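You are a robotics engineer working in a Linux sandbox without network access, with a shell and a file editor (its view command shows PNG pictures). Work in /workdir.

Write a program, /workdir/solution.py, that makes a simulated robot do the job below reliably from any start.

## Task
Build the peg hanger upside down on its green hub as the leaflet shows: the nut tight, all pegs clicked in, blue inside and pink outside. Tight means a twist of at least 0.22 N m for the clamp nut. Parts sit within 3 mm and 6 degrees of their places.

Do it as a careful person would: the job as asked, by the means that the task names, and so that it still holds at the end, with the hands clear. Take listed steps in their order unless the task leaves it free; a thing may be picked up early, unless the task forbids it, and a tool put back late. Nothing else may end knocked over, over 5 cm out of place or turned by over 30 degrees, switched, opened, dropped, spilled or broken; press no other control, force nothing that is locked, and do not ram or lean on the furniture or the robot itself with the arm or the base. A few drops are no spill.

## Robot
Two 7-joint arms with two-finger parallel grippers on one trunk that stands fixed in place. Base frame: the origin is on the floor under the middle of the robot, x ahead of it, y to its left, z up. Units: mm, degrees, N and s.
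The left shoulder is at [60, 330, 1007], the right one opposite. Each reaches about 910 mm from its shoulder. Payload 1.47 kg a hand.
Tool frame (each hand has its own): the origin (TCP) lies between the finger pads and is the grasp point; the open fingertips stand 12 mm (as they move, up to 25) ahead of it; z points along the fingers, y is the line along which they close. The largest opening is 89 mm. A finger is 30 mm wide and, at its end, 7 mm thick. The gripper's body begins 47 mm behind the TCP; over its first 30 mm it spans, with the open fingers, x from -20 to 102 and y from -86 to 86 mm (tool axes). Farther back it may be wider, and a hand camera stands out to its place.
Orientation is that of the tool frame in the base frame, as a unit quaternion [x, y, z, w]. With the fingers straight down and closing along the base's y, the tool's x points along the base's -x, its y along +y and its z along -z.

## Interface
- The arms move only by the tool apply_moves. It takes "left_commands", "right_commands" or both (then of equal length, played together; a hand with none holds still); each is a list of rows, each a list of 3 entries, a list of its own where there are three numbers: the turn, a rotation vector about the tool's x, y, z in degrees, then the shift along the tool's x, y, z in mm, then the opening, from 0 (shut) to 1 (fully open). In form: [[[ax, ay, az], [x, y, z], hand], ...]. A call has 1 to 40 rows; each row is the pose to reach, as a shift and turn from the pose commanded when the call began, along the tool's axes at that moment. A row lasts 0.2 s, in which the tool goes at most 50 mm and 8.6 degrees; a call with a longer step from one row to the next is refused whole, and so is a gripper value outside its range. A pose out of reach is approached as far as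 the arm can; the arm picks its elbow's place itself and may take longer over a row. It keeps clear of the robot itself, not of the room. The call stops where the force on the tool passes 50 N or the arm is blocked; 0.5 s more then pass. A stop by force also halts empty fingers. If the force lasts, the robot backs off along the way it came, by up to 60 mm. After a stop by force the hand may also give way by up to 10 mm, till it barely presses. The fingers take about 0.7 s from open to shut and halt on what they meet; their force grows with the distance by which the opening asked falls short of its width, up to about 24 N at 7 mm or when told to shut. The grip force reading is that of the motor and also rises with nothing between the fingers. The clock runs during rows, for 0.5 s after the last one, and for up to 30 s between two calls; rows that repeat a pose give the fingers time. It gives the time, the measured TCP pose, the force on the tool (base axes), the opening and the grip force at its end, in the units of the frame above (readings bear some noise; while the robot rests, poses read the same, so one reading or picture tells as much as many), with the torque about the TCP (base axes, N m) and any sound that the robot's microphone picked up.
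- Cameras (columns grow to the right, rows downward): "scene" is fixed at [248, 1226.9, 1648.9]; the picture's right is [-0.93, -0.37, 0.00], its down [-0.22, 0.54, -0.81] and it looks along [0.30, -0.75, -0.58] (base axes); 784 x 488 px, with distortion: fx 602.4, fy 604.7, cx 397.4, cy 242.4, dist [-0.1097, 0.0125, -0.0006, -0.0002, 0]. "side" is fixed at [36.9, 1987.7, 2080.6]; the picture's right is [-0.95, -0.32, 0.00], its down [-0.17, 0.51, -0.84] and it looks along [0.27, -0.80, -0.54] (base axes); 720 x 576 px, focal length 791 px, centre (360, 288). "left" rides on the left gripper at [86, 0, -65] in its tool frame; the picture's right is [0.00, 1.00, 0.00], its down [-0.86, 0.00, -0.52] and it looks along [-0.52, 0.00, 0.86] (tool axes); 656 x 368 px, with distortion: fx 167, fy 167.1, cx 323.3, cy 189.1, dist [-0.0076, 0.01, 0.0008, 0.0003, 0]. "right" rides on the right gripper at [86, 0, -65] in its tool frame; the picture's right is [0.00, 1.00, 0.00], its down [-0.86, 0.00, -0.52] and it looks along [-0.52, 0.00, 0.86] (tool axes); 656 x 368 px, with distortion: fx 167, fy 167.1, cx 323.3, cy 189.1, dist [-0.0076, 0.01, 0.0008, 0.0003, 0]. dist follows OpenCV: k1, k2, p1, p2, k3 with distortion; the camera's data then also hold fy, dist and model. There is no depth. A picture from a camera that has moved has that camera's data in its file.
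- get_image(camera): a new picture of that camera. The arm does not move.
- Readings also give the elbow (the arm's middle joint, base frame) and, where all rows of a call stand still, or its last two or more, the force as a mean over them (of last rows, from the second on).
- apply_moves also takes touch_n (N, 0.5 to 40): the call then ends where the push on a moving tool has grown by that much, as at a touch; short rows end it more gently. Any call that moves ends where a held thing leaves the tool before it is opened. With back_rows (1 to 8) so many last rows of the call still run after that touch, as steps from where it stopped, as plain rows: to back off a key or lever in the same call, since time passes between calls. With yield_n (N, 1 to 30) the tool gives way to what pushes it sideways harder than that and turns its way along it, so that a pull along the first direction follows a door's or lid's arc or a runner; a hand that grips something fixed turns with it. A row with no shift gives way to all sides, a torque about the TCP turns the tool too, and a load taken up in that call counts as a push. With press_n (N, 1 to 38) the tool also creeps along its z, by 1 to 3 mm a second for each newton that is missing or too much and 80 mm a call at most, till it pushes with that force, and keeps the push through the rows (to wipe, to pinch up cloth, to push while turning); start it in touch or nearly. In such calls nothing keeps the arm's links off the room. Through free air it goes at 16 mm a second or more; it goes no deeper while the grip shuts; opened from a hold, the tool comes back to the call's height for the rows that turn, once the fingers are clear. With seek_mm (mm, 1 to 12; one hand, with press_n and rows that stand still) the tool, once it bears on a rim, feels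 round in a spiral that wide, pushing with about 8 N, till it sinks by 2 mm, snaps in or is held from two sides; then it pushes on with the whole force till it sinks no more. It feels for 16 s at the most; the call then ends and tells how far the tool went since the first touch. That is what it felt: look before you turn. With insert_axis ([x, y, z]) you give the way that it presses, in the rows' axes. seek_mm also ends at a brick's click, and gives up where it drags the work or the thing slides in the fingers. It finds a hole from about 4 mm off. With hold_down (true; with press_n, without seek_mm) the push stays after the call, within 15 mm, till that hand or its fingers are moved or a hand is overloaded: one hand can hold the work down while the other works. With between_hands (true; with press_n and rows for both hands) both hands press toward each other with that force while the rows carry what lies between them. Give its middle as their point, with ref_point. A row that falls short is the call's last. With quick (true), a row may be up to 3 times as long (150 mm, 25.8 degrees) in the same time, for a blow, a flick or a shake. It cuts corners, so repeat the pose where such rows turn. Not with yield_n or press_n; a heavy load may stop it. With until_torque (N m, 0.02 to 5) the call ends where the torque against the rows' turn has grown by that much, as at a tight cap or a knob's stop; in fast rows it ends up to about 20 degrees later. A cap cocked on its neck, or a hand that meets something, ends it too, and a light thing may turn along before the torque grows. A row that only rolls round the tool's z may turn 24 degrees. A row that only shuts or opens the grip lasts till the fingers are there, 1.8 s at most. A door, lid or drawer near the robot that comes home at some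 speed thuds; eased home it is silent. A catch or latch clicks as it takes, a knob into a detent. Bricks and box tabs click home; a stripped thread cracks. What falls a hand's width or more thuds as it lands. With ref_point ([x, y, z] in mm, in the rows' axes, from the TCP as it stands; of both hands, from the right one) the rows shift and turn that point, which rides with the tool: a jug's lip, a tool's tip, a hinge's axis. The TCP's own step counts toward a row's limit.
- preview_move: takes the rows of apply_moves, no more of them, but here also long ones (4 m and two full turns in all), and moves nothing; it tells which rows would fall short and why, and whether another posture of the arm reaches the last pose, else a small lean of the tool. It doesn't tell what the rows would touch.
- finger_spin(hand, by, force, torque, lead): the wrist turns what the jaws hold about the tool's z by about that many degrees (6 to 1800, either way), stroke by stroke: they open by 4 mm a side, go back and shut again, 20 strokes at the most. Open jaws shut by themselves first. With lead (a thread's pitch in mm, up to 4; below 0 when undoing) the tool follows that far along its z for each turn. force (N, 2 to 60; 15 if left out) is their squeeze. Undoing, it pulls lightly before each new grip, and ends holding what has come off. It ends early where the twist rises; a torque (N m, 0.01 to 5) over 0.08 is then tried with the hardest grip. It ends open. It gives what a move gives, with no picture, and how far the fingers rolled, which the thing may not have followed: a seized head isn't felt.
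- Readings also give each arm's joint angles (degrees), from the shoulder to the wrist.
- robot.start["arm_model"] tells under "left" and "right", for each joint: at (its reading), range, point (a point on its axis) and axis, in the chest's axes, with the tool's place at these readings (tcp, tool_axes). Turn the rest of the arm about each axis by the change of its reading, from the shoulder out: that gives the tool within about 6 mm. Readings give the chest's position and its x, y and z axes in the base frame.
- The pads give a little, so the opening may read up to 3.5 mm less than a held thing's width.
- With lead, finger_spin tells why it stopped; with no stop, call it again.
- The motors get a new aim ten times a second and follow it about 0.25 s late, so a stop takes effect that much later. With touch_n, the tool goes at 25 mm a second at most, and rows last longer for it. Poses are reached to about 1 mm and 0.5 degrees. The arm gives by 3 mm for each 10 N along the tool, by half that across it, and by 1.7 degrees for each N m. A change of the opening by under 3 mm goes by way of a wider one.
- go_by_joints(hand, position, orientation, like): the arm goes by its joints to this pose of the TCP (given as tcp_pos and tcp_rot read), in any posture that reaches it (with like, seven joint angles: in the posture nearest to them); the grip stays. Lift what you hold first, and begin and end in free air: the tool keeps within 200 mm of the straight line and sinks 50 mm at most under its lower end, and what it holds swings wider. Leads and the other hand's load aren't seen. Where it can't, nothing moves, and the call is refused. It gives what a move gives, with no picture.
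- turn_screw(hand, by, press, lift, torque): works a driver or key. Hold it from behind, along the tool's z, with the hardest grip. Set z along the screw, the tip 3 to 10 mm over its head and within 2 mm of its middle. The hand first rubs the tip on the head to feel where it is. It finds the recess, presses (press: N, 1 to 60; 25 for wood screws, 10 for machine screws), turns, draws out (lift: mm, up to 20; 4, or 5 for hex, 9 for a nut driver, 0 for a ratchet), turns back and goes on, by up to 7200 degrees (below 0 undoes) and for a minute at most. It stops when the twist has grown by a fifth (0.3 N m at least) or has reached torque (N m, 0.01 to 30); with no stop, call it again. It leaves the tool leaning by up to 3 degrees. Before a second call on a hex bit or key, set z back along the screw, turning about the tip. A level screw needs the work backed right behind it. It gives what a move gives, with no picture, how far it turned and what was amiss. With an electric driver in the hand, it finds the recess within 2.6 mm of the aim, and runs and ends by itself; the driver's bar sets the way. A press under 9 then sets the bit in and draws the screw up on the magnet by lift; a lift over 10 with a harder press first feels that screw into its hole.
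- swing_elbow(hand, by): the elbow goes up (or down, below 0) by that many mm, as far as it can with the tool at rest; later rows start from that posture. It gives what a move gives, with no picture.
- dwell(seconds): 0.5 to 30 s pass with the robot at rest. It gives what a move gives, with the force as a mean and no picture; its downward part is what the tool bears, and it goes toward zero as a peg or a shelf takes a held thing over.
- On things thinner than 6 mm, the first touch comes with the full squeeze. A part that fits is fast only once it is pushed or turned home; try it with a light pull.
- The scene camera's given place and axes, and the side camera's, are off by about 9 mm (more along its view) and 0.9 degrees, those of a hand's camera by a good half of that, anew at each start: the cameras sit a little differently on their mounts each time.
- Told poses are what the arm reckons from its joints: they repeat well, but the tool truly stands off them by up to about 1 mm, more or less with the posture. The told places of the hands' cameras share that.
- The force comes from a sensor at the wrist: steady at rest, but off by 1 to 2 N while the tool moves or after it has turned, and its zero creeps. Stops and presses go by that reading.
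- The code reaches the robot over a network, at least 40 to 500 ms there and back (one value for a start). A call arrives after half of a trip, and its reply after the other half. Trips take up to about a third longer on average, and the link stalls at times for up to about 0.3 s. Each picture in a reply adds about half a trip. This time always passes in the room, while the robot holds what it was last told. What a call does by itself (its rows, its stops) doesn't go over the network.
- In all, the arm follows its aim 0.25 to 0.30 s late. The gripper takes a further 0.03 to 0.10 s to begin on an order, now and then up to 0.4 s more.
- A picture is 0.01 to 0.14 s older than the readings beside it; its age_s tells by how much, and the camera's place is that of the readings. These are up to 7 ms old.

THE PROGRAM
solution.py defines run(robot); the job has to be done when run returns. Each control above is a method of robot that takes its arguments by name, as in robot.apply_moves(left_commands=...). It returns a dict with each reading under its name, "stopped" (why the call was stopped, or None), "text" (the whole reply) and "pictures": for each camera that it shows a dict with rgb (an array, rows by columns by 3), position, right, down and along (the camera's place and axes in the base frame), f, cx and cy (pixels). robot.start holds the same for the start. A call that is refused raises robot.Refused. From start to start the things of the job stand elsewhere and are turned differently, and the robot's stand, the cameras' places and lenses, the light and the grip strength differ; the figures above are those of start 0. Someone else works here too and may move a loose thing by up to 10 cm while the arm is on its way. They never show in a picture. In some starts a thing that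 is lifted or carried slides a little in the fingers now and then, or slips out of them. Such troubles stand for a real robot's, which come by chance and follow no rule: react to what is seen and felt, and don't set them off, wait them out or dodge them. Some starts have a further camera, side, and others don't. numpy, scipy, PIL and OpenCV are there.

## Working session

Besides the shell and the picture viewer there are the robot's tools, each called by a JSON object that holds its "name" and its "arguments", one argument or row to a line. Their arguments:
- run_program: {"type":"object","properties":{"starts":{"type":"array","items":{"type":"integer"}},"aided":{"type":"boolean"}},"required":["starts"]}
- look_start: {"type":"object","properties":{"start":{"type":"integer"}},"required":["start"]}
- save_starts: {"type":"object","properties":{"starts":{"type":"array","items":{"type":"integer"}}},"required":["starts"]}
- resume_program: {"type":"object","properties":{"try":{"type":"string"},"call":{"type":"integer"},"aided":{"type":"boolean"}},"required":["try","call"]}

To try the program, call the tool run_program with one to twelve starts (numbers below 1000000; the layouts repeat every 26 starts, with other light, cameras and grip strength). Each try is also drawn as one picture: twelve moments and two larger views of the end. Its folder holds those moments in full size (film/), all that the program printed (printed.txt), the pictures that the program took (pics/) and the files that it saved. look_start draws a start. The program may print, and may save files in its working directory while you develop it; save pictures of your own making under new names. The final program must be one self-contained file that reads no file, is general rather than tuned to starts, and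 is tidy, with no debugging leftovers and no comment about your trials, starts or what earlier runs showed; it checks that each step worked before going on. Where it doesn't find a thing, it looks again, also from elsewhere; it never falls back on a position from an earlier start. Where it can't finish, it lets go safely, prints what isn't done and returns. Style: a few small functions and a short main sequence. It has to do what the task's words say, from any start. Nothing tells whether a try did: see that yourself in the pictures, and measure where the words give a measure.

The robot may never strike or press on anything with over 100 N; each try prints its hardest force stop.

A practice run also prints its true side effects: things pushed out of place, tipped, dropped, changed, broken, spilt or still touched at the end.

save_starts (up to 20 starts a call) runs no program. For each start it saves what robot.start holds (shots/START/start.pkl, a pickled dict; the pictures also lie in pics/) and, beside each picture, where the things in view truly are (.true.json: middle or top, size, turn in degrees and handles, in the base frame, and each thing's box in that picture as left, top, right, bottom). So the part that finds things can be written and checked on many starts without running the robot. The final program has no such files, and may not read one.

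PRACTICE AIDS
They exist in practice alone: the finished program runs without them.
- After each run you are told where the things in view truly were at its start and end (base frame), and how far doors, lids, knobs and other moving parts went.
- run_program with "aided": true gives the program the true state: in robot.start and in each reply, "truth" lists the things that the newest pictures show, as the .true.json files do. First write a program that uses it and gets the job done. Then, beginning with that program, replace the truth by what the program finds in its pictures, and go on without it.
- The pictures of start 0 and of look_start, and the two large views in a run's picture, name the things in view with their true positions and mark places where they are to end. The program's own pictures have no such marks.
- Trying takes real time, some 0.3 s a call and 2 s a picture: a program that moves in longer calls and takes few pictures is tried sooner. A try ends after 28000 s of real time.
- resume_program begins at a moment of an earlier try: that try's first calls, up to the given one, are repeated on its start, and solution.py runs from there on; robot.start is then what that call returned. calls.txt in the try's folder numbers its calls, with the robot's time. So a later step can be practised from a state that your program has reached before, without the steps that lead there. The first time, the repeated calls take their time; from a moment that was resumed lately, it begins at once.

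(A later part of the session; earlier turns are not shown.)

{"name": "run_program", "arguments": {
  "starts": [0,1,2,3,7,9,11,12,16,20,22,23],
  "aided": true
}}

```text
start 0: the program ran to its end; ended at 1686 s after 739 calls; force stops 0; side effects: none; picture: runs/016_start0/film.png
truly, at the start (base frame, mm): hanger arm middle [537.0, 418.0, 727.0], turned 44.0 degrees; hanger arm middle [597.0, 323.0, 727.0], turned 175.0 degrees; hanger arm middle [500.0, 210.0, 727.0], turned 75.0 degrees; hanger arm middle [718.0, 401.0, 727.0], turned 175.0 degrees; hanger arm middle [779.0, 285.0, 727.0], turned 51.0 degrees; swivel peg middle [532.0, -185.0, 767.0], turned 0.0 degrees; swivel peg middle [580.0, -185.0, 767.0], turned 0.0 degrees; swivel peg middle [628.0, -245.0, 767.0], turned 0.0 degrees; swivel peg middle [676.0, -185.0, 767.0], turned 0.0 degrees; swivel peg middle [532.0, -245.0, 767.0], turned 0.0 degrees; swivel peg middle [724.0, -245.0, 767.0], turned 0.0 degrees; swivel peg middle [628.0, -185.0, 767.0], turned 0.0 degrees; swivel peg middle [724.0, -185.0, 767.0], turned 0.0 degrees; swivel peg middle [676.0, -245.0, 767.0], turned 0.0 degrees; swivel peg middle [580.0, -245.0, 767.0], turned 0.0 degrees; clamp nut middle [588.0, -83.0, 731.0], turned 47.0 degrees
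truly, at the end (base frame, mm): hanger arm middle [674.0, 12.0, 801.0], turned -70.0 degrees; hanger arm middle [565.0, 150.0, 801.0], turned 148.0 degrees; hanger arm middle [569.0, 43.0, 801.0], turned -142.0 degrees; hanger arm middle [736.0, 102.0, 801.0], turned 3.0 degrees; hanger arm middle [666.0, 189.0, 801.0], turned 77.0 degrees; swivel peg middle [667.0, 196.0, 841.0], turned 104.0 degrees; swivel peg middle [473.0, 98.0, 727.0], turned -79.0 degrees; swivel peg middle [564.0, 39.0, 840.0], turned 38.0 degrees; swivel peg middle [676.0, -185.0, 767.0], turned 0.0 degrees; swivel peg middle [743.0, 103.0, 840.0], turned 2.0 degrees; swivel peg middle [465.0, -89.0, 727.0], turned 179.0 degrees; swivel peg middle [676.0, 6.0, 840.0], turned -70.0 degrees; swivel peg middle [487.0, 39.0, 727.0], turned -163.0 degrees; swivel peg middle [559.0, 154.0, 840.0], turned 148.0 degrees; swivel peg middle [833.0, 97.0, 727.0], turned -14.0 degrees; clamp nut middle [643.0, 100.0, 817.0], turned 25.0 degrees
Looking again: a part slipped out of the fingers.
Looking again: the fingers didn't get hold of the pink part.
Looking again: the pink part isn't where it was.
The hanger isn't finished: it found no way there; nothing moved.

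start 1: the program ran to its end; ended at 204 s after 92 calls; force stops 0; side effects: ph arm4 is still touched; picture: runs/016_start1/film.png
truly, at the start (base frame, mm): hanger arm middle [475.0, 412.0, 727.0], turned 70.0 degrees; hanger arm middle [578.0, 201.0, 727.0], turned -100.0 degrees; hanger arm middle [622.0, 415.0, 727.0], turned 157.0 degrees; hanger arm middle [780.0, 361.0, 727.0], turned 108.0 degrees; hanger arm middle [753.0, 191.0, 727.0], turned -99.0 degrees; swivel peg middle [532.0, -235.0, 767.0], turned 0.0 degrees; swivel peg middle [580.0, -235.0, 767.0], turned 0.0 degrees; swivel peg middle [628.0, -295.0, 767.0], turned 0.0 degrees; swivel peg middle [676.0, -235.0, 767.0], turned 0.0 degrees; swivel peg middle [532.0, -295.0, 767.0], turned 0.0 degrees; swivel peg middle [724.0, -295.0, 767.0], turned 0.0 degrees; swivel peg middle [628.0, -235.0, 767.0], turned 0.0 degrees; swivel peg middle [724.0, -235.0, 767.0], turned 0.0 degrees; swivel peg middle [676.0, -295.0, 767.0], turned 0.0 degrees; swivel peg middle [580.0, -295.0, 767.0], turned 0.0 degrees; clamp nut middle [572.0, -91.0, 731.0], turned 21.0 degrees
truly, at the end (base frame, mm): hanger arm middle [475.0, 412.0, 727.0], turned 70.0 degrees; hanger arm middle [566.0, -6.0, 801.0], turned -144.0 degrees; hanger arm middle [622.0, 415.0, 727.0], turned 157.0 degrees; hanger arm middle [780.0, 361.0, 727.0], turned 108.0 degrees; hanger arm middle [320.0, 520.0, 1020.0], turned -180.0 degrees; swivel peg middle [532.0, -235.0, 767.0], turned 0.0 degrees; swivel peg middle [580.0, -235.0, 767.0], turned 0.0 degrees; swivel peg middle [628.0, -295.0, 767.0], turned 0.0 degrees; swivel peg middle [676.0, -235.0, 767.0], turned 0.0 degrees; swivel peg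 middle [532.0, -295.0, 767.0], turned 0.0 degrees; swivel peg middle [724.0, -295.0, 767.0], turned 0.0 degrees; swivel peg middle [628.0, -235.0, 767.0], turned 0.0 degrees; swivel peg middle [724.0, -235.0, 767.0], turned 0.0 degrees; swivel peg middle [676.0, -295.0, 767.0], turned 0.0 degrees; swivel peg middle [580.0, -295.0, 767.0], turned 0.0 degrees; clamp nut middle [572.0, -91.0, 731.0], turned 21.0 degrees
The hanger isn't finished: it found no way there; nothing moved.

start 2: the program ran to its end; ended at 960 s after 477 calls; force stops 0; side effects: none; picture: runs/016_start2/film.png
truly, at the start (base frame, mm): hanger arm middle [378.0, 383.0, 727.0], turned 81.0 degrees; hanger arm middle [451.0, 347.0, 727.0], turned 94.0 degrees; hanger arm middle [501.0, 318.0, 727.0], turned -95.0 degrees; hanger arm middle [586.0, 279.0, 727.0], turned 97.0 degrees; hanger arm middle [479.0, 130.0, 727.0], turned 1.0 degrees; swivel peg middle [432.0, -285.0, 767.0], turned 0.0 degrees; swivel peg middle [480.0, -285.0, 767.0], turned 0.0 degrees; swivel peg middle [528.0, -345.0, 767.0], turned 0.0 degrees; swivel peg middle [576.0, -285.0, 767.0], turned 0.0 degrees; swivel peg middle [432.0, -345.0, 767.0], turned 0.0 degrees; swivel peg middle [624.0, -345.0, 767.0], turned 0.0 degrees; swivel peg middle [528.0, -285.0, 767.0], turned 0.0 degrees; swivel peg middle [624.0, -285.0, 767.0], turned 0.0 degrees; swivel peg middle [576.0, -345.0, 767.0], turned 0.0 degrees; swivel peg middle [480.0, -345.0, 767.0], turned 0.0 degrees; clamp nut middle [464.0, -173.0, 731.0], turned 25.0 degrees
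truly, at the end (base frame, mm): hanger arm middle [378.0, 383.0, 727.0], turned 81.0 degrees; hanger arm middle [467.0, -56.0, 801.0], turned -143.0 degrees; hanger arm middle [466.0, 55.0, 801.0], turned 144.0 degrees; hanger arm middle [611.0, 227.0, 764.0], turned 75.0 degrees; hanger arm middle [636.0, 0.0, 801.0], turned 1.0 degrees; swivel peg middle [432.0, -285.0, 767.0], turned 0.0 degrees; swivel peg middle [480.0, -285.0, 767.0], turned 0.0 degrees; swivel peg middle [528.0, -345.0, 767.0], turned 0.0 degrees; swivel peg middle [576.0, -285.0, 767.0], turned 0.0 degrees; swivel peg middle [432.0, -345.0, 767.0], turned 0.0 degrees; swivel peg middle [624.0, -345.0, 767.0], turned 0.0 degrees; swivel peg middle [528.0, -285.0, 767.0], turned 0.0 degrees; swivel peg middle [624.0, -285.0, 767.0], turned 0.0 degrees; swivel peg middle [576.0, -345.0, 767.0], turned 0.0 degrees; swivel peg middle [480.0, -345.0, 767.0], turned 0.0 degrees; clamp nut middle [464.0, -173.0, 731.0], turned 25.0 degrees
Looking again: no arm part is found within reach.
Looking again: no arm part is found within reach.
Looking again: no arm part is found within reach.
Looking again: no arm part is found within reach.
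Looking again: no arm part is found within reach.
Looking again: no arm part is found within reach.
The hanger isn't finished: 1 arm part(s) couldn't be fitted.

start 3: the program ran to its end; ended at 362 s after 200 calls; force stops 0; side effects: none; picture: runs/016_start3/film.png
truly, at the start (base frame, mm): hanger arm middle [339.0, 467.0, 727.0], turned 19.0 degrees; hanger arm middle [399.0, 168.0, 727.0], turned 178.0 degrees; hanger arm middle [380.0, 262.0, 727.0], turned -6.0 degrees; hanger arm middle [562.0, 181.0, 727.0], turned 37.0 degrees; hanger arm middle [491.0, 327.0, 727.0], turned -97.0 degrees; swivel peg middle [332.0, -235.0, 767.0], turned 0.0 degrees; swivel peg middle [380.0, -235.0, 767.0], turned 0.0 degrees; swivel peg middle [428.0, -295.0, 767.0], turned 0.0 degrees; swivel peg middle [476.0, -235.0, 767.0], turned 0.0 degrees; swivel peg middle [332.0, -295.0, 767.0], turned 0.0 degrees; swivel peg middle [524.0, -295.0, 767.0], turned 0.0 degrees; swivel peg middle [428.0, -235.0, 767.0], turned 0.0 degrees; swivel peg middle [524.0, -235.0, 767.0], turned 0.0 degrees; swivel peg middle [476.0, -295.0, 767.0], turned 0.0 degrees; swivel peg middle [380.0, -295.0, 767.0], turned 0.0 degrees; clamp nut middle [693.0, 9.0, 731.0], turned -32.0 degrees
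truly, at the end (base frame, mm): hanger arm middle [339.0, 467.0, 727.0], turned 19.0 degrees; hanger arm middle [537.0, 50.0, 801.0], turned 0.0 degrees; hanger arm middle [367.0, -5.0, 801.0], turned -144.0 degrees; hanger arm middle [367.0, 106.0, 801.0], turned 144.0 degrees; hanger arm middle [473.0, 140.0, 801.0], turned 72.0 degrees; swivel peg middle [332.0, -235.0, 767.0], turned 0.0 degrees; swivel peg middle [380.0, -235.0, 767.0], turned 0.0 degrees; swivel peg middle [428.0, -295.0, 767.0], turned 0.0 degrees; swivel peg middle [476.0, -235.0, 767.0], turned 0.0 degrees; swivel peg middle [332.0, -295.0, 767.0], turned 0.0 degrees; swivel peg middle [524.0, -295.0, 767.0], turned 0.0 degrees; swivel peg middle [428.0, -235.0, 767.0], turned 0.0 degrees; swivel peg middle [524.0, -235.0, 767.0], turned 0.0 degrees; swivel peg middle [476.0, -295.0, 767.0], turned 0.0 degrees; swivel peg middle [380.0, -295.0, 767.0], turned 0.0 degrees; clamp nut middle [693.0, 9.0, 731.0], turned -32.0 degrees
Looking again: no arm part is found within reach.
Looking again: the arm part isn't where it was.
The hanger isn't finished: it found no way there; nothing moved.

start 7: the program ran to its end; ended at 152 s after 76 calls; force stops 0; side effects: ph arm2 is still touched; picture: runs/016_start7/film.png
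truly, at the start (base frame, mm): hanger arm middle [608.0, 346.0, 727.0], turned -7.0 degrees; hanger arm middle [869.0, 300.0, 727.0], turned 87.0 degrees; hanger arm middle [611.0, 167.0, 727.0], turned -60.0 degrees; hanger arm middle [732.0, 339.0, 727.0], turned 91.0 degrees; hanger arm middle [806.0, 216.0, 727.0], turned 77.0 degrees; swivel peg middle [582.0, -285.0, 767.0], turned 0.0 degrees; swivel peg middle [630.0, -285.0, 767.0], turned 0.0 degrees; swivel peg middle [678.0, -345.0, 767.0], turned 0.0 degrees; swivel peg middle [726.0, -285.0, 767.0], turned 0.0 degrees; swivel peg middle [582.0, -345.0, 767.0], turned 0.0 degrees; swivel peg middle [774.0, -345.0, 767.0], turned 0.0 degrees; swivel peg middle [678.0, -285.0, 767.0], turned 0.0 degrees; swivel peg middle [774.0, -285.0, 767.0], turned 0.0 degrees; swivel peg middle [726.0, -345.0, 767.0], turned 0.0 degrees; swivel peg middle [630.0, -345.0, 767.0], turned 0.0 degrees; clamp nut middle [573.0, 21.0, 731.0], turned 97.0 degrees
truly, at the end (base frame, mm): hanger arm middle [608.0, 346.0, 727.0], turned -7.0 degrees; hanger arm middle [869.0, 300.0, 727.0], turned 87.0 degrees; hanger arm middle [316.0, 520.0, 1025.0], turned -180.0 degrees; hanger arm middle [732.0, 339.0, 727.0], turned 91.0 degrees; hanger arm middle [806.0, 216.0, 727.0], turned 77.0 degrees; swivel peg middle [582.0, -285.0, 767.0], turned 0.0 degrees; swivel peg middle [630.0, -285.0, 767.0], turned 0.0 degrees; swivel peg middle [678.0, -345.0, 767.0], turned 0.0 degrees; swivel peg middle [726.0, -285.0, 767.0], turned 0.0 degrees; swivel peg middle [582.0, -345.0, 767.0], turned 0.0 degrees; swivel peg middle [774.0, -345.0, 767.0], turned 0.0 degrees; swivel peg middle [678.0, -285.0, 767.0], turned 0.0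 degrees; swivel peg middle [774.0, -285.0, 767.0], turned 0.0 degrees; swivel peg middle [726.0, -345.0, 767.0], turned 0.0 degrees; swivel peg middle [630.0, -345.0, 767.0], turned 0.0 degrees; clamp nut middle [573.0, 21.0, 731.0], turned 97.0 degrees
The hanger isn't finished: it found no way there; nothing moved.

start 9: the program ran to its end; ended at 629 s after 338 calls; force stops 0; side effects: none; picture: runs/016_start9/film.png
truly, at the start (base frame, mm): hanger arm middle [481.0, 486.0, 727.0], turned 85.0 degrees; hanger arm middle [582.0, 331.0, 727.0], turned -177.0 degrees; hanger arm middle [560.0, 465.0, 727.0], turned 72.0 degrees; hanger arm middle [662.0, 518.0, 727.0], turned 98.0 degrees; hanger arm middle [766.0, 410.0, 727.0], turned -81.0 degrees; swivel peg middle [532.0, -135.0, 767.0], turned 0.0 degrees; swivel peg middle [580.0, -135.0, 767.0], turned 0.0 degrees; swivel peg middle [628.0, -195.0, 767.0], turned 0.0 degrees; swivel peg middle [676.0, -135.0, 767.0], turned 0.0 degrees; swivel peg middle [532.0, -195.0, 767.0], turned 0.0 degrees; swivel peg middle [724.0, -195.0, 767.0], turned 0.0 degrees; swivel peg middle [628.0, -135.0, 767.0], turned 0.0 degrees; swivel peg middle [724.0, -135.0, 767.0], turned 0.0 degrees; swivel peg middle [676.0, -195.0, 767.0], turned 0.0 degrees; swivel peg middle [580.0, -195.0, 767.0], turned 0.0 degrees; clamp nut middle [610.0, 33.0, 731.0], turned 153.0 degrees
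truly, at the end (base frame, mm): hanger arm middle [481.0, 486.0, 727.0], turned 85.0 degrees; hanger arm middle [567.0, 205.0, 801.0], turned 144.0 degrees; hanger arm middle [567.0, 95.0, 801.0], turned -144.0 degrees; hanger arm middle [672.0, 240.0, 801.0], turned 72.0 degrees; hanger arm middle [737.0, 150.0, 801.0], turned 0.0 degrees; swivel peg middle [532.0, -135.0, 767.0], turned 0.0 degrees; swivel peg middle [580.0, -135.0, 767.0], turned 0.0 degrees; swivel peg middle [628.0, -195.0, 767.0], turned 0.0 degrees; swivel peg middle [676.0, -135.0, 767.0], turned 0.0 degrees; swivel peg middle [532.0, -195.0, 767.0], turned 0.0 degrees; swivel peg middle [724.0, -195.0, 767.0], turned 0.0 degrees; swivel peg middle [628.0, -135.0, 767.0], turned 0.0 degrees; swivel peg middle [724.0, -135.0, 767.0], turned 0.0 degrees; swivel peg middle [676.0, -195.0, 767.0], turned 0.0 degrees; swivel peg middle [580.0, -195.0, 767.0], turned 0.0 degrees; clamp nut middle [610.0, 33.0, 731.0], turned 153.0 degrees
Looking again: no arm part is found within reach.
Looking again: no arm part is found within reach.
Looking again: no arm part is found within reach.
Looking again: no arm part is found within reach.
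The hanger isn't finished: it found no way there; nothing moved.

start 11: the program ran to its end; ended at 316 s after 158 calls; force stops 0; side effects: none; picture: runs/016_start11/film.png
truly, at the start (base frame, mm): hanger arm middle [497.0, 388.0, 727.0], turned 91.0 degrees; hanger arm middle [713.0, 118.0, 727.0], turned -166.0 degrees; hanger arm middle [590.0, 267.0, 727.0], turned -13.0 degrees; hanger arm middle [832.0, 352.0, 727.0], turned 91.0 degrees; hanger arm middle [802.0, 235.0, 727.0], turned 174.0 degrees; swivel peg middle [582.0, -285.0, 767.0], turned 0.0 degrees; swivel peg middle [630.0, -285.0, 767.0], turned 0.0 degrees; swivel peg middle [678.0, -345.0, 767.0], turned 0.0 degrees; swivel peg middle [726.0, -285.0, 767.0], turned 0.0 degrees; swivel peg middle [582.0, -345.0, 767.0], turned 0.0 degrees; swivel peg middle [774.0, -345.0, 767.0], turned 0.0 degrees; swivel peg middle [678.0, -285.0, 767.0], turned 0.0 degrees; swivel peg middle [774.0, -285.0, 767.0], turned 0.0 degrees; swivel peg middle [726.0, -345.0, 767.0], turned 0.0 degrees; swivel peg middle [630.0, -345.0, 767.0], turned 0.0 degrees; clamp nut middle [659.0, -468.0, 731.0], turned -142.0 degrees
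truly, at the end (base frame, mm): hanger arm middle [497.0, 388.0, 727.0], turned 91.0 degrees; hanger arm middle [686.0, 117.0, 727.0], turned 176.0 degrees; hanger arm middle [590.0, 267.0, 727.0], turned -13.0 degrees; hanger arm middle [832.0, 352.0, 727.0], turned 91.0 degrees; hanger arm middle [802.0, 235.0, 727.0], turned 174.0 degrees; swivel peg middle [582.0, -285.0, 767.0], turned 0.0 degrees; swivel peg middle [630.0, -285.0, 767.0], turned 0.0 degrees; swivel peg middle [678.0, -345.0, 767.0], turned 0.0 degrees; swivel peg middle [726.0, -285.0, 767.0], turned 0.0 degrees; swivel peg middle [582.0, -345.0, 767.0], turned 0.0 degrees; swivel peg middle [774.0, -345.0, 767.0], turned 0.0 degrees; swivel peg middle [678.0, -285.0, 767.0], turned 0.0 degrees; swivel peg middle [774.0, -285.0, 767.0], turned 0.0 degrees; swivel peg middle [726.0, -345.0, 767.0], turned 0.0 degrees; swivel peg middle [630.0, -345.0, 767.0], turned 0.0 degrees; clamp nut middle [659.0, -468.0, 731.0], turned -142.0 degrees
Looking again: a part slipped out of the fingers.
The hanger isn't finished: it found no way there; nothing moved.

start 12: the program ran to its end; ended at 1044 s after 498 calls; force stops 0; side effects: none; picture: runs/016_start12/film.png
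truly, at the start (base frame, mm): hanger arm middle [476.0, 253.0, 727.0], turned 97.0 degrees; hanger arm middle [733.0, 113.0, 727.0], turned 76.0 degrees; hanger arm middle [471.0, 489.0, 727.0], turned -102.0 degrees; hanger arm middle [609.0, 190.0, 727.0], turned -22.0 degrees; hanger arm middle [679.0, 347.0, 727.0], turned -44.0 degrees; swivel peg middle [532.0, -235.0, 767.0], turned 0.0 degrees; swivel peg middle [580.0, -235.0, 767.0], turned 0.0 degrees; swivel peg middle [628.0, -295.0, 767.0], turned 0.0 degrees; swivel peg middle [676.0, -235.0, 767.0], turned 0.0 degrees; swivel peg middle [532.0, -295.0, 767.0], turned 0.0 degrees; swivel peg middle [724.0, -295.0, 767.0], turned 0.0 degrees; swivel peg middle [628.0, -235.0, 767.0], turned 0.0 degrees; swivel peg middle [724.0, -235.0, 767.0], turned 0.0 degrees; swivel peg middle [676.0, -295.0, 767.0], turned 0.0 degrees; swivel peg middle [580.0, -295.0, 767.0], turned 0.0 degrees; clamp nut middle [615.0, -120.0, 731.0], turned 47.0 degrees
truly, at the end (base frame, mm): hanger arm middle [567.0, -6.0, 801.0], turned -144.0 degrees; hanger arm middle [733.0, 113.0, 727.0], turned 76.0 degrees; hanger arm middle [471.0, 489.0, 727.0], turned -102.0 degrees; hanger arm middle [672.0, 139.0, 801.0], turned 72.0 degrees; hanger arm middle [566.0, 105.0, 801.0], turned 144.0 degrees; swivel peg middle [532.0, -235.0, 767.0], turned 0.0 degrees; swivel peg middle [580.0, -235.0, 767.0], turned 0.0 degrees; swivel peg middle [628.0, -295.0, 767.0], turned 0.0 degrees; swivel peg middle [676.0, -235.0, 767.0], turned 0.0 degrees; swivel peg middle [532.0, -295.0, 767.0], turned 0.0 degrees; swivel peg middle [724.0, -295.0, 767.0], turned 0.0 degrees; swivel peg middle [628.0, -235.0, 767.0], turned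 0.0 degrees; swivel peg middle [724.0, -235.0, 767.0], turned 0.0 degrees; swivel peg middle [676.0, -295.0, 767.0], turned 0.0 degrees; swivel peg middle [580.0, -295.0, 767.0], turned 0.0 degrees; clamp nut middle [615.0, -120.0, 731.0], turned 47.0 degrees
Looking again: no arm part is found within reach.
Looking again: no arm part is found within reach.
Looking again: no arm part is found within reach.
Looking again: no arm part is found within reach.
Looking again: no arm part is found within reach.
Looking again: no arm part is found within reach.
Looking again: no arm part is found within reach.
The hanger isn't finished: 2 arm part(s) couldn't be fitted.

start 16: the program ran to its end; ended at 912 s after 458 calls; force stops 0; side effects: none; picture: runs/016_start16/film.png
truly, at the start (base frame, mm): hanger arm middle [523.0, 516.0, 727.0], turned 98.0 degrees; hanger arm middle [541.0, 364.0, 727.0], turned -158.0 degrees; hanger arm middle [665.0, 454.0, 727.0], turned 87.0 degrees; hanger arm middle [742.0, 123.0, 727.0], turned 89.0 degrees; hanger arm middle [774.0, 331.0, 727.0], turned 85.0 degrees; swivel peg middle [532.0, -235.0, 767.0], turned 0.0 degrees; swivel peg middle [580.0, -235.0, 767.0], turned 0.0 degrees; swivel peg middle [628.0, -295.0, 767.0], turned 0.0 degrees; swivel peg middle [676.0, -235.0, 767.0], turned 0.0 degrees; swivel peg middle [532.0, -295.0, 767.0], turned 0.0 degrees; swivel peg middle [724.0, -295.0, 767.0], turned 0.0 degrees; swivel peg middle [628.0, -235.0, 767.0], turned 0.0 degrees; swivel peg middle [724.0, -235.0, 767.0], turned 0.0 degrees; swivel peg middle [676.0, -295.0, 767.0], turned 0.0 degrees; swivel peg middle [580.0, -295.0, 767.0], turned 0.0 degrees; clamp nut middle [564.0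, 181.0, 731.0], turned 57.0 degrees
truly, at the end (base frame, mm): hanger arm middle [523.0, 516.0, 727.0], turned 98.0 degrees; hanger arm middle [671.0, -40.0, 801.0], turned -72.0 degrees; hanger arm middle [567.0, -5.0, 801.0], turned -144.0 degrees; hanger arm middle [567.0, 105.0, 801.0], turned 144.0 degrees; hanger arm middle [671.0, 140.0, 801.0], turned 72.0 degrees; swivel peg middle [532.0, -235.0, 767.0], turned 0.0 degrees; swivel peg middle [580.0, -235.0, 767.0], turned 0.0 degrees; swivel peg middle [628.0, -295.0, 767.0], turned 0.0 degrees; swivel peg middle [676.0, -235.0, 767.0], turned 0.0 degrees; swivel peg middle [532.0, -295.0, 767.0], turned 0.0 degrees; swivel peg middle [724.0, -295.0, 767.0], turned 0.0 degrees; swivel peg middle [628.0, -235.0, 767.0], turned 0.0 degrees; swivel peg middle [724.0, -235.0, 767.0], turned 0.0 degrees; swivel peg middle [676.0, -295.0, 767.0], turned 0.0 degrees; swivel peg middle [580.0, -295.0, 767.0], turned 0.0 degrees; clamp nut middle [564.0, 181.0, 731.0], turned 57.0 degrees
Looking again: no arm part is found within reach.
Looking again: no arm part is found within reach.
Looking again: no arm part is found within reach.
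Looking again: no arm part is found within reach.
Looking again: no arm part is found within reach.
Looking again: no arm part is found within reach.
The hanger isn't finished: 1 arm part(s) couldn't be fitted.

start 20: the program ran to its end; ended at 641 s after 281 calls; force stops 0; side effects: ph blue1 is still touched; picture: runs/016_start20/film.png
truly, at the start (base frame, mm): hanger arm middle [563.0, 252.0, 727.0], turned 51.0 degrees; hanger arm middle [693.0, 343.0, 727.0], turned 66.0 degrees; hanger arm middle [862.0, 359.0, 727.0], turned -89.0 degrees; hanger arm middle [578.0, 521.0, 727.0], turned 146.0 degrees; hanger arm middle [780.0, 313.0, 727.0], turned -105.0 degrees; swivel peg middle [582.0, -185.0, 767.0], turned 0.0 degrees; swivel peg middle [630.0, -185.0, 767.0], turned 0.0 degrees; swivel peg middle [678.0, -245.0, 767.0], turned 0.0 degrees; swivel peg middle [726.0, -185.0, 767.0], turned 0.0 degrees; swivel peg middle [582.0, -245.0, 767.0], turned 0.0 degrees; swivel peg middle [774.0, -245.0, 767.0], turned 0.0 degrees; swivel peg middle [678.0, -185.0, 767.0], turned 0.0 degrees; swivel peg middle [774.0, -185.0, 767.0], turned 0.0 degrees; swivel peg middle [726.0, -245.0, 767.0], turned 0.0 degrees; swivel peg middle [630.0, -245.0, 767.0], turned 0.0 degrees; clamp nut middle [575.0, -76.0, 731.0], turned -91.0 degrees
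truly, at the end (base frame, mm): hanger arm middle [786.0, 99.0, 801.0], turned -1.0 degrees; hanger arm middle [617.0, 155.0, 801.0], turned 144.0 degrees; hanger arm middle [723.0, 189.0, 801.0], turned 71.0 degrees; hanger arm middle [722.0, 12.0, 801.0], turned -72.0 degrees; hanger arm middle [617.0, 45.0, 801.0], turned -144.0 degrees; swivel peg middle [582.0, -185.0, 767.0], turned 0.0 degrees; swivel peg middle [630.0, -185.0, 767.0], turned 0.0 degrees; swivel peg middle [334.0, -519.0, 1044.0], turned -1.0 degrees; swivel peg middle [726.0, -185.0, 767.0], turned 0.0 degrees; swivel peg middle [582.0, -245.0, 767.0], turned 0.0 degrees; swivel peg middle [774.0, -245.0, 767.0], turned 0.0 degrees; swivel peg middle [678.0, -185.0, 767.0], turned 0.0 degrees; swivel peg middle [774.0, -185.0, 767.0], turned 0.0 degrees; swivel peg middle [726.0, -245.0, 767.0], turned 0.0 degrees; swivel peg middle [630.0, -245.0, 767.0], turned 0.0 degrees; clamp nut middle [693.0, 100.0, 817.0], turned -93.0 degrees
Looking again: the arm part isn't where it was.
The hanger isn't finished: it found no way there; nothing moved.

start 22: the program ran to its end; ended at 213 s after 93 calls; force stops 0; side effects: ph arm3 is still touched; picture: runs/016_start22/film.png
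truly, at the start (base frame, mm): hanger arm middle [588.0, 280.0, 727.0], turned 49.0 degrees; hanger arm middle [708.0, 125.0, 727.0], turned -82.0 degrees; hanger arm middle [712.0, 340.0, 727.0], turned 80.0 degrees; hanger arm middle [815.0, 259.0, 727.0], turned -60.0 degrees; hanger arm middle [823.0, -139.0, 727.0], turned -124.0 degrees; swivel peg middle [582.0, -335.0, 767.0], turned 0.0 degrees; swivel peg middle [630.0, -335.0, 767.0], turned 0.0 degrees; swivel peg middle [678.0, -395.0, 767.0], turned 0.0 degrees; swivel peg middle [726.0, -335.0, 767.0], turned 0.0 degrees; swivel peg middle [582.0, -395.0, 767.0], turned 0.0 degrees; swivel peg middle [774.0, -395.0, 767.0], turned 0.0 degrees; swivel peg middle [678.0, -335.0, 767.0], turned 0.0 degrees; swivel peg middle [774.0, -335.0, 767.0], turned 0.0 degrees; swivel peg middle [726.0, -395.0, 767.0], turned 0.0 degrees; swivel peg middle [630.0, -395.0, 767.0], turned 0.0 degrees; clamp nut middle [544.0, -29.0, 731.0], turned -120.0 degrees
truly, at the end (base frame, mm): hanger arm middle [588.0, 280.0, 727.0], turned 49.0 degrees; hanger arm middle [722.0, -139.0, 801.0], turned -72.0 degrees; hanger arm middle [712.0, 340.0, 727.0], turned 80.0 degrees; hanger arm middle [337.0, 520.0, 1030.0], turned -180.0 degrees; hanger arm middle [823.0, -139.0, 727.0], turned -124.0 degrees; swivel peg middle [582.0, -335.0, 767.0], turned 0.0 degrees; swivel peg middle [630.0, -335.0, 767.0], turned 0.0 degrees; swivel peg middle [678.0, -395.0, 767.0], turned 0.0 degrees; swivel peg middle [726.0, -335.0, 767.0], turned 0.0 degrees; swivel peg middle [582.0, -395.0, 767.0], turned 0.0 degrees; swivel peg middle [774.0, -395.0, 767.0], turned 0.0 degrees; swivel peg middle [678.0, -335.0, 767.0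], turned 0.0 degrees; swivel peg middle [774.0, -335.0, 767.0], turned 0.0 degrees; swivel peg middle [726.0, -395.0, 767.0], turned 0.0 degrees; swivel peg middle [630.0, -395.0, 767.0], turned 0.0 degrees; clamp nut middle [544.0, -29.0, 731.0], turned -120.0 degrees
The hanger isn't finished: it found no way there; nothing moved.

start 23: the program ran to its end; ended at 960 s after 456 calls; force stops 0; side effects: none; picture: runs/016_start23/film.png
truly, at the start (base frame, mm): hanger arm middle [457.0, 316.0, 727.0], turned 99.0 degrees; hanger arm middle [607.0, 376.0, 727.0], turned -86.0 degrees; hanger arm middle [546.0, 414.0, 727.0], turned -75.0 degrees; hanger arm middle [781.0, 175.0, 727.0], turned -103.0 degrees; hanger arm middle [728.0, 351.0, 727.0], turned 118.0 degrees; swivel peg middle [532.0, -235.0, 767.0], turned 0.0 degrees; swivel peg middle [580.0, -235.0, 767.0], turned 0.0 degrees; swivel peg middle [628.0, -295.0, 767.0], turned 0.0 degrees; swivel peg middle [676.0, -235.0, 767.0], turned 0.0 degrees; swivel peg middle [532.0, -295.0, 767.0], turned 0.0 degrees; swivel peg middle [724.0, -295.0, 767.0], turned 0.0 degrees; swivel peg middle [628.0, -235.0, 767.0], turned 0.0 degrees; swivel peg middle [724.0, -235.0, 767.0], turned 0.0 degrees; swivel peg middle [676.0, -295.0, 767.0], turned 0.0 degrees; swivel peg middle [580.0, -295.0, 767.0], turned 0.0 degrees; clamp nut middle [542.0, 51.0, 731.0], turned 91.0 degrees
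truly, at the end (base frame, mm): hanger arm middle [457.0, 316.0, 727.0], turned 99.0 degrees; hanger arm middle [567.0, 105.0, 801.0], turned 144.0 degrees; hanger arm middle [672.0, -39.0, 801.0], turned -72.0 degrees; hanger arm middle [672.0, 139.0, 801.0], turned 72.0 degrees; hanger arm middle [567.0, -6.0, 801.0], turned -144.0 degrees; swivel peg middle [532.0, -235.0, 767.0], turned 0.0 degrees; swivel peg middle [580.0, -235.0, 767.0], turned 0.0 degrees; swivel peg middle [628.0, -295.0, 767.0], turned 0.0 degrees; swivel peg middle [676.0, -235.0, 767.0], turned 0.0 degrees; swivel peg middle [532.0, -295.0, 767.0], turned 0.0 degrees; swivel peg middle [724.0, -295.0, 767.0], turned 0.0 degrees; swivel peg middle [628.0, -235.0, 767.0], turned 0.0 degrees; swivel peg middle [724.0, -235.0, 767.0], turned 0.0 degrees; swivel peg middle [676.0, -295.0, 767.0], turned 0.0 degrees; swivel peg middle [580.0, -295.0, 767.0], turned 0.0 degrees; clamp nut middle [542.0, 51.0, 731.0], turned 91.0 degrees
Looking again: no arm part is found within reach.
Looking again: no arm part is found within reach.
Looking again: no arm part is found within reach.
Looking again: no arm part is found within reach.
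Looking again: no arm part is found within reach.
Looking again: no arm part is found within reach.
The hanger isn't finished: 1 arm part(s) couldn't be fitted.
```

```bash
cd /workdir && for s in 0 1 3 7 9 11 20 22; do echo "== $s"; grep -B2 -A1 REFUSED runs/016_start$s/trace.txt | cut -c1-230; done
```

```text
== 0
736 1681.5 apply r 6r  [517.6, -55.9, 833.0] F [-0.2, 0.2, -0.5] w 26.2  
737 pic right 165 
REFUSED go_by_joints right [330.2, -520.1, 1057.1] {} it found no way there; nothing moved
738 1686.2 go_by r   [330.2, -520.0, 1057.4] F [-0.1, 0.6, -0.3] w 26.2  
== 1
89 198.4 apply l 21r  [804.6, 319.3, 832.7] F [-0.4, 0.7, -0.3] w 18.0  
90 199.7 apply l 2r  [805.0, 319.1, 878.4] F [-0.6, 0.5, -0.5] w 18.0  
REFUSED go_by_joints left [708.6657095836765, 50.45860880219424, 877.7] {} it found no way there; nothing moved
91 203.8 go_by l   [329.6, 519.9, 1056.6] F [0.3, -0.2, -0.4] w 18.0  
== 3
   # PLAN arm left at [ 217.2 -252.4  719.3] grip [52.   0.   2.5] tilt 0 side 180 slant [ 0. -0. -0.] exit [0. 0. 0.] goal [451.   24.4 792.8 -72. ]
199 361.8 go_by r   [330.5, -520.0, 1056.8] F [0.0, 0.0, -0.3] w 28.2  cpu 4.3
REFUSED go_by_joints left [217.36744455529524, -304.3555484957981, 825.8488769093938] {} it found no way there; nothing moved
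== 7
73 146.4 apply l 10r  [600.0, 188.3, 830.1] F [0.1, -0.1, -0.2] w 18.0  
74 147.7 apply l 2r  [599.4, 188.1, 889.8] F [0.1, 0.0, -0.5] w 18.0  
REFUSED go_by_joints left [761.2888840148221, 0.03494705983749952, 890.1] {} it found no way there; nothing moved
75 151.7 go_by l   [330.1, 519.8, 1057.0] F [0.0, -0.4, -0.6] w 18.0  
== 9
335 pic right 117 
336 626.0 apply r 2r  [621.7, -274.5, 926.1] F [-0.8, -0.4, -0.1] w 88.9  cpu 4.8
REFUSED go_by_joints right [711.4977095596503, -27.68487371204575, 926.2] {} it found no way there; nothing moved
337 628.8 go_by r   [329.8, -520.2, 1056.3] F [-1.0, 0.0, 0.2] w 88.9  
== 11
   # PLAN arm left at [753.4 112.9 720.2] grip [72.   0.   2.5] tilt 0 side 180 slant [-5.   0.3  0. ] exit [-51.1  29.8   0. ] goal [670.7  16.8 793.7 144. ]
156 312.2 apply l 3r  [556.4, 134.9, 903.1] F [-0.3, -0.4, 0.2] w 0.0  cpu 15.8
REFUSED go_by_joints left [681.6312577974394, 119.12520248184919, 903.165477192428] {} it found no way there; nothing moved
157 316.1 go_by l   [329.3, 520.4, 1057.2] F [0.0, -0.1, 0.5] w 0.0  
== 20
278 637.1 apply r 10r  [678.2, -244.6, 861.8] F [0.0, 0.2, -0.4] w 12.0  
279 638.4 apply r 2r  [678.9, -244.2, 890.9] F [-0.2, 0.0, -0.2] w 12.0  
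REFUSED go_by_joints right [614.2588460935511, 158.22658540108685, 907.6000000000001] {} it found no way there; nothing moved
280 641.2 go_by r   [329.6, -519.4, 1056.6] F [0.0, 0.0, 0.1] w 12.0  
== 22
90 206.7 apply l 19r  [723.3, 216.5, 831.3] F [0.1, -0.1, -0.2] w 18.0  
91 208.9 apply l 4r  [723.3, 217.1, 921.2] F [0.2, -0.1, -0.7] w 18.0  
REFUSED go_by_joints left [778.3646863875356, -49.99892380071875, 921.3] {} it found no way there; nothing moved
92 213.3 go_by l   [329.7, 520.2, 1056.9] F [0.2, -0.6, -1.0] w 18.0  
```

```bash
cd /workdir && awk '/PLAN blue/{f=1} f' runs/016_start0/trace.txt | grep -v "go_by\|pic " | grep "#\|touch_n\|press\|heard" | cut -c1-210 | head -95
```

```text
   # PLAN blue left at [ 531.5 -245.5  727.3] grip [ 0.  0. 54.] tilt 16 side 0 slant [ 0.  0. -0.] exit [0. 0. 0.] goal [742.9 100.9 799.3   0.7]
   # last look blue [0.06, 0.33, 0.0, 0.0, 0.0, -0.0] [1.0] ERR [-0.5 -0.2  0.6] yaw 3.2 tilt 0
242 581.0 apply l 17r {'touch_n': 5} [532.0, -244.6, 781.6] F [0.1, -0.2, -0.3] w 25.5  
   # host [-1.19, -1.92, 0.0, 0.0, 0.0, -0.06] [0.4, 0.0, 0.0, 0.88]
249 595.8 apply l 27r {'touch_n': 5} [743.1, 100.0, 853.5] F [3.2, 0.2, 0.6] w 12.2 ['heard: snap', 'stopped in row 27 (left hand): TOUCH'] 
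   # left [-0.25, -0.82, 0.66, 0.0, 0.0, -0.0] [0.34] ERR [ 0.7 -0.9  0.3] yaw -0.3 tilt 0
   # PLAN blue right at [ 675.9 -245.3  727.3] grip [ 0.  0. 54.] tilt 0 side 0 slant [0. 0. 0.] exit [0. 0. 0.] goal [560.9 158.7 799.3 144.4]
   # last look blue [-1.91, -0.17, 0.0, 0.0, 0.0, 0.0] [0.52] ERR [-2.  -0.4  0.6] yaw -3.3 tilt 0
258 613.3 apply r 17r {'touch_n': 5} [673.9, -245.9, 781.2] F [0.2, 0.2, 0.2] w 25.5  
   # host [-1.11, 0.45, 0.0, 0.0, 0.0, 0.91] [0.42, 0.0, 0.56, 1.0]
265 627.5 apply r 25r {'touch_n': 5} [560.9, 156.6, 860.5] F [0.9, -0.6, -0.7] w 12.2 ['stopped in row 19 (right hand): TOUCH'] 
266 631.2 apply r 3r {'press_n': 4, 'seek_mm': 3} [562.0, 156.5, 853.3] F [1.2, 0.0, 0.2] w 12.2 ['the right tool went since the first touch: [1.0, -0.3, -7.8]', 'heard: snap', 'stopped in row 3 (right hand): i
   # left [-0.01, 1.11, 0.25, 0.0, 0.0, -0.0] [0.74] ERR [-0.7 -0.3 -0.1] yaw -0.6 tilt 0
   # PLAN blue right at [ 627.9 -245.4  727.3] grip [ 0.  0. 54.] tilt 0 side 0 slant [-0.  0. -0.] exit [0. 0. 0.] goal [561.   40.9 799.3  36. ]
   # last look blue [0.14, -0.03, 0.0, 0.0, 0.0, 0.0] [0.62] ERR [ 0.1 -0.4  0.6] yaw -2.6 tilt 0
274 645.7 apply r 15r {'touch_n': 5} [628.4, -245.5, 781.2] F [0.2, 0.2, 0.1] w 26.2  
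   # host [-0.27, -0.26, 0.0, 0.0, 0.0, 0.97] [0.36, 0.0, 0.56, 0.0]
281 659.6 apply r 24r {'touch_n': 5} [562.1, 41.0, 852.9] F [0.7, 0.6, 0.8] w 12.2 ['heard: snap', 'stopped in row 24 (right hand): TOUCH'] 
   # left [7.6, -0.3, 6.5, 0.0, 0.0, -0.0] [0.84] ERR [5.4 4.2 6.1] yaw -1.0 tilt 0
   # PLAN blue right at [ 627.6 -185.   727.3] grip [ 0.  0. 54.] tilt 0 side 0 slant [-0.  0. -0.] exit [0. 0. 0.] goal [673.1   4.3 799.3 -71.8]
   # last look blue [-1.24, -0.7, 0.0, 0.0, 0.0, -0.0] [0.48] ERR [-1.6 -0.8  0.6] yaw 1.8 tilt 0
289 674.6 apply r 17r {'touch_n': 5} [626.5, -185.3, 780.8] F [0.2, -0.3, 0.0] w 26.2  
   # host [-0.69, -0.13, 0.0, 0.0, 0.0, 0.87] [0.42, 0.0, 0.56, 0.88]
295 688.8 apply r 25r {'touch_n': 5} [673.9, 5.7, 852.9] F [0.0, 1.2, 0.7] w 12.2 ['heard: snap', 'stopped in row 25 (right hand): TOUCH'] 
   # left [3.99, 0.98, 3.69, 0.0, 0.0, 0.0] [0.65] ERR [ 1.3 -4.1  3.3] yaw -0.8 tilt 0
   # PLAN blue left at [ 531.4 -185.4  727.3] grip [ 0.  0. 54.] tilt 0 side 0 slant [-0.  0.  0.] exit [0. 0. 0.] goal [672.7 195.9 799.3  72.4]
   # last look blue [0.14, 0.25, 0.0, 0.0, 0.0, 0.0] [0.92] ERR [-0.5 -0.1  0.6] yaw 1.4 tilt 0
303 705.4 apply l 16r {'touch_n': 5} [531.0, -185.7, 781.5] F [0.1, -0.1, 0.0] w 26.2  
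   # host [-0.89, -0.1, 0.0, 0.0, 0.0, 0.44] [0.41, 0.0, 0.5, 0.94]
310 720.3 apply l 25r {'touch_n': 5} [671.8, 194.6, 853.9] F [0.4, 0.1, 0.5] w 12.2 ['heard: snap', 'stopped in row 25 (left hand): TOUCH'] 
   # left [0.23, -0.06, -0.99, 0.0, 0.0, 0.0] [0.33] ERR [ 0.8  1.1 -1.4] yaw -1.6 tilt 0
   # PLAN pink left at [ 579.  -245.6  727.3] grip [ 0.  0. 54.] tilt 32 side 0 slant [ 0. -0. -0.] exit [0. 0. 0.] goal [800.9 101.6 799.3   0.7]
   # last look pink [-0.58, 0.59, 0.0, 0.0, 0.0, 0.0] [0.83] ERR [-1.6 -0.1  0.6] yaw 7.2 tilt 0
318 735.0 apply l 15r {'touch_n': 5} [578.8, -244.8, 781.1] F [0.4, -0.1, -0.1] w 26.2  
   # TROUBLE a part slipped out of the fingers
   # survey 
   # PLAN pink left at [ 579.2 -185.5  727.3] grip [ 0.  0. 54.] tilt 8 side 0 slant [ 0.  0. -0.] exit [0. 0. 0.] goal [690.2 251.2 799.3  72.4]
   # last look pink [-0.72, 1.08, 0.0, 0.0, 0.0, -0.0] [0.62] ERR [-1.4  0.6  0.6] yaw -6.8 tilt 0
378 861.6 apply l 17r {'touch_n': 5} [578.8, -183.8, 780.8] F [0.1, 0.2, 0.4] w 25.8  
   # host [3.71, 0.74, 0.0, 0.0, 0.0, 0.17] [0.15, 0.0, 0.0, 0.12]
385 877.0 apply l 26r {'touch_n': 5} [690.7, 254.7, 861.9] F [0.0, -0.1, 0.3] w 12.2 ['stopped in row 18 (left hand): TOUCH'] 
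386 889.2 apply l 3r {'press_n': 4, 'seek_mm': 3} [690.8, 262.8, 851.4] F [-0.1, -0.2, 0.8] w 12.2 ['the left tool went since the first touch: [0.0, 8.4, -10.6]', 'stopped in row 3 (left hand): it sank and bear
387 891.1 apply l 6r {'press_n': 7} [691.8, 262.6, 851.3] F [-1.6, 0.0, 7.5] w 12.2  
388 893.0 apply l 6r {'press_n': 12} [692.9, 262.7, 851.1] F [-3.8, 0.3, 13.0] w 12.2  
   # host [3.26, 0.14, 0.0, 0.0, 0.0, 0.85] [0.06, 0.0, 0.0, 0.25]
394 902.6 apply l 26r {'touch_n': 5} [689.5, 254.8, 859.9] F [0.4, 0.0, 0.7] w 12.2 ['stopped in row 18 (left hand): TOUCH'] 
395 919.9 apply l 3r {'press_n': 4, 'seek_mm': 3} [690.4, 256.4, 859.9] F [-1.8, -1.2, 3.4] w 12.2 ['the left tool went since the first touch: [0.3, 1.9, 0.0]'] 
   # host [3.32, -0.07, 0.0, 0.0, 0.0, -1.8] [0.04, 0.0, 0.0, 0.12]
401 933.2 apply l 28r {'touch_n': 5} [696.1, 252.7, 853.1] F [-0.1, 0.0, 0.6] w 12.2 ['stopped in row 28 (left hand): TOUCH'] 
402 935.2 apply l 6r {'press_n': 7} [696.2, 252.6, 853.0] F [-0.6, 0.2, 6.5] w 12.2  
403 937.1 apply l 6r {'press_n': 12} [696.7, 252.6, 851.0] F [-3.1, 0.3, 11.8] w 12.2  
409 949.2 apply l 14r {'touch_n': 3} [482.9, 120.1, 773.8] F [-0.2, 0.0, 0.1] w 12.2 ['stopped in row 13 (left hand): TOUCH'] 
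   # PLAN pink right at [ 723.6 -244.9  727.3] grip [ 0.  0. 54.] tilt 0 side 0 slant [0. 0. 0.] exit [0. 0. 0.] goal [513.8 192.4 799.3 144.4]
   # last look pink [-0.36, -0.08, 0.0, 0.0, 0.0, 0.0] [0.35] ERR [-0.7  0.   0.6] yaw -1.3 tilt 0
417 967.5 apply r 16r {'touch_n': 5} [722.9, -245.1, 780.6] F [0.0, -0.6, 0.2] w 26.2  
   # host [4.81, 0.22, 0.0, 0.0, 0.0, 1.99] [0.23, 0.0, 0.0, 0.0]
424 982.8 apply r 27r {'touch_n': 5} [507.0, 191.2, 862.3] F [0.4, 0.0, 0.6] w 12.2 ['stopped in row 19 (right hand): TOUCH'] 
425 994.9 apply r 3r {'press_n': 4, 'seek_mm': 3} [498.6, 195.6, 851.2] F [0.4, -0.2, 0.7] w 12.2 ['the right tool went since the first touch: [-8.5, 4.3, -11.0]', 'stopped in row 3 (right hand): it sank and be
426 996.8 apply r 6r {'press_n': 7} [499.2, 196.6, 850.9] F [-1.1, -1.5, 6.6] w 12.2  
427 998.7 apply r 6r {'press_n': 12} [499.6, 197.1, 850.8] F [-2.2, -2.4, 12.4] w 12.2  
   # host [4.77, -4.65, 0.0, 0.0, 0.0, -0.03] [0.05, 0.0, 0.0, 0.19]
433 1010.6 apply r 28r {'touch_n': 5} [513.1, 199.1, 853.1] F [-0.3, 0.1, 0.2] w 12.2 ['stopped in row 28 (right hand): TOUCH'] 
434 1012.5 apply r 6r {'press_n': 7} [513.4, 199.6, 853.1] F [-0.6, -1.0, 7.1] w 12.2  
435 1014.4 apply r 6r {'press_n': 12} [513.6, 199.7, 853.0] F [-1.8, -1.3, 11.7] w 12.2  
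   # host [4.67, 0.02, 0.0, 0.0, 0.0, 0.02] [0.05, 0.0, 0.0, 0.12]
441 1026.2 apply r 28r {'touch_n': 5} [510.6, 195.7, 860.2] F [-0.2, -0.2, 0.4] w 12.2 ['stopped in row 22 (right hand): TOUCH'] 
442 1034.6 apply r 3r {'press_n': 4, 'seek_mm': 3} [509.7, 198.9, 851.1] F [0.2, 0.1, 0.8] w 12.2 ['the right tool went since the first touch: [-0.9, 3.3, -8.9]', 'stopped in row 3 (right hand): it sank and bea
443 1036.5 apply r 6r {'press_n': 7} [510.2, 199.8, 851.0] F [-1.6, -2.0, 7.6] w 12.2  
444 1038.5 apply r 6r {'press_n': 12} [510.4, 200.0, 851.0] F [-2.0, -2.1, 12.2] w 12.2  
450 1051.9 apply r 14r {'touch_n': 3} [481.8, -79.7, 774.2] F [0.1, 0.3, 0.6] w 12.2 ['stopped in row 12 (right hand): TOUCH'] 
   # PLAN pink left at [482.3 -80.1 720.3] grip [ 0.  0. 54.] tilt 0 side 0 slant [0. 0. 0.] exit [0. 0. 0.] goal [690.2 251.2 799.3  72.4]
   # last look pink [0.05, 0.8, 0.0, 0.0, 0.0, 0.0] [0.84] ERR [-0.6  0.7  0.6] yaw 0.0 tilt 0
458 1069.3 apply l 17r {'touch_n': 5} [482.5, -79.6, 774.2] F [-0.1, -0.1, 0.2] w 26.2  
   # host [4.03, -1.5, 0.0, 0.0, 0.0, -0.06] [0.05, 0.0, 0.0, 0.12]
465 1085.3 apply l 28r {'touch_n': 5} [693.1, 254.8, 852.6] F [-0.3, 0.4, 0.8] w 12.2 ['stopped in row 28 (left hand): TOUCH'] 
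466 1087.2 apply l 6r {'press_n': 7} [693.5, 254.6, 852.6] F [-2.2, 0.8, 8.2] w 12.2  
467 1089.2 apply l 6r {'press_n': 12} [694.3, 254.4, 852.9] F [-3.4, 1.0, 11.8] w 12.2  
   # host [4.07, -0.2, 0.0, 0.0, 0.0, -0.08] [0.04, 0.0, 0.0, 0.12]
473 1100.5 apply l 27r {'touch_n': 5} [691.8, 255.3, 852.9] F [0.1, 0.2, 0.5] w 12.2 ['stopped in row 27 (left hand): TOUCH'] 
474 1102.4 apply l 6r {'press_n': 7} [692.8, 255.1, 852.9] F [-2.1, 0.2, 6.7] w 12.2  
475 1104.3 apply l 6r {'press_n': 12} [693.1, 255.1, 852.9] F [-3.1, 0.1, 11.7] w 12.2  
   # host [4.37, -0.62, 0.0, 0.0, 0.0, -0.18] [0.01, 0.0, 0.0, 0.19]
481 1115.7 apply l 27r {'touch_n': 5} [693.3, 255.3, 852.7] F [-0.1, 0.1, 0.4] w 12.2 ['stopped in row 27 (left hand): TOUCH'] 
482 1117.7 apply l 6r {'press_n': 7} [693.4, 254.8, 850.6] F [-0.2, 0.6, 4.4] w 12.2  
483 1119.6 apply l 6r {'press_n': 12} [694.2, 254.6, 850.5] F [-3.0, 0.2, 11.3] w 12.2  
489 1133.7 apply l 14r {'touch_n': 3} [483.7, -79.8, 773.8] F [-0.1, 0.1, 0.6] w 12.2 ['stopped in row 14 (left hand): TOUCH'] 
   # PLAN pink left at [482.3 -80.1 720.3] grip [ 0.  0. 54.] tilt 0 side 0 slant [0. 0. 0.] exit [0. 0. 0.] goal [690.2 251.2 799.3  72.4]
   # last look pink [0.89, 0.72, 0.0, 0.0, 0.0, 0.0] [0.74] ERR [-0.8  0.6  0.6] yaw 0.0 tilt 0
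495 1144.5 apply l 16r {'touch_n': 5} [483.6, -79.3, 774.2] F [-0.2, 0.1, 0.0] w 26.2  
   # host [4.68, -0.35, 0.0, 0.0, 0.0, -0.11] [0.04, 0.0, 0.0, 0.25]
502 1161.3 apply l 25r {'touch_n': 5} [692.9, 255.4, 853.5] F [0.1, -0.1, 0.6] w 12.2 ['stopped in row 25 (left hand): TOUCH'] 
503 1163.3 apply l 6r {'press_n': 7} [693.4, 255.3, 853.4] F [-1.7, 0.6, 7.9] w 12.2  
504 1165.2 apply l 6r {'press_n': 12} [694.0, 255.4, 850.9] F [-3.3, 1.0, 11.5] w 12.2  
   # host [4.32, -1.05, 0.0, 0.0, 0.0, -0.11] [0.03, 0.0, 0.0, 0.25]
510 1176.2 apply l 26r {'touch_n': 5} [693.1, 255.3, 852.8] F [-0.9, 0.3, 4.4] w 12.2  
```

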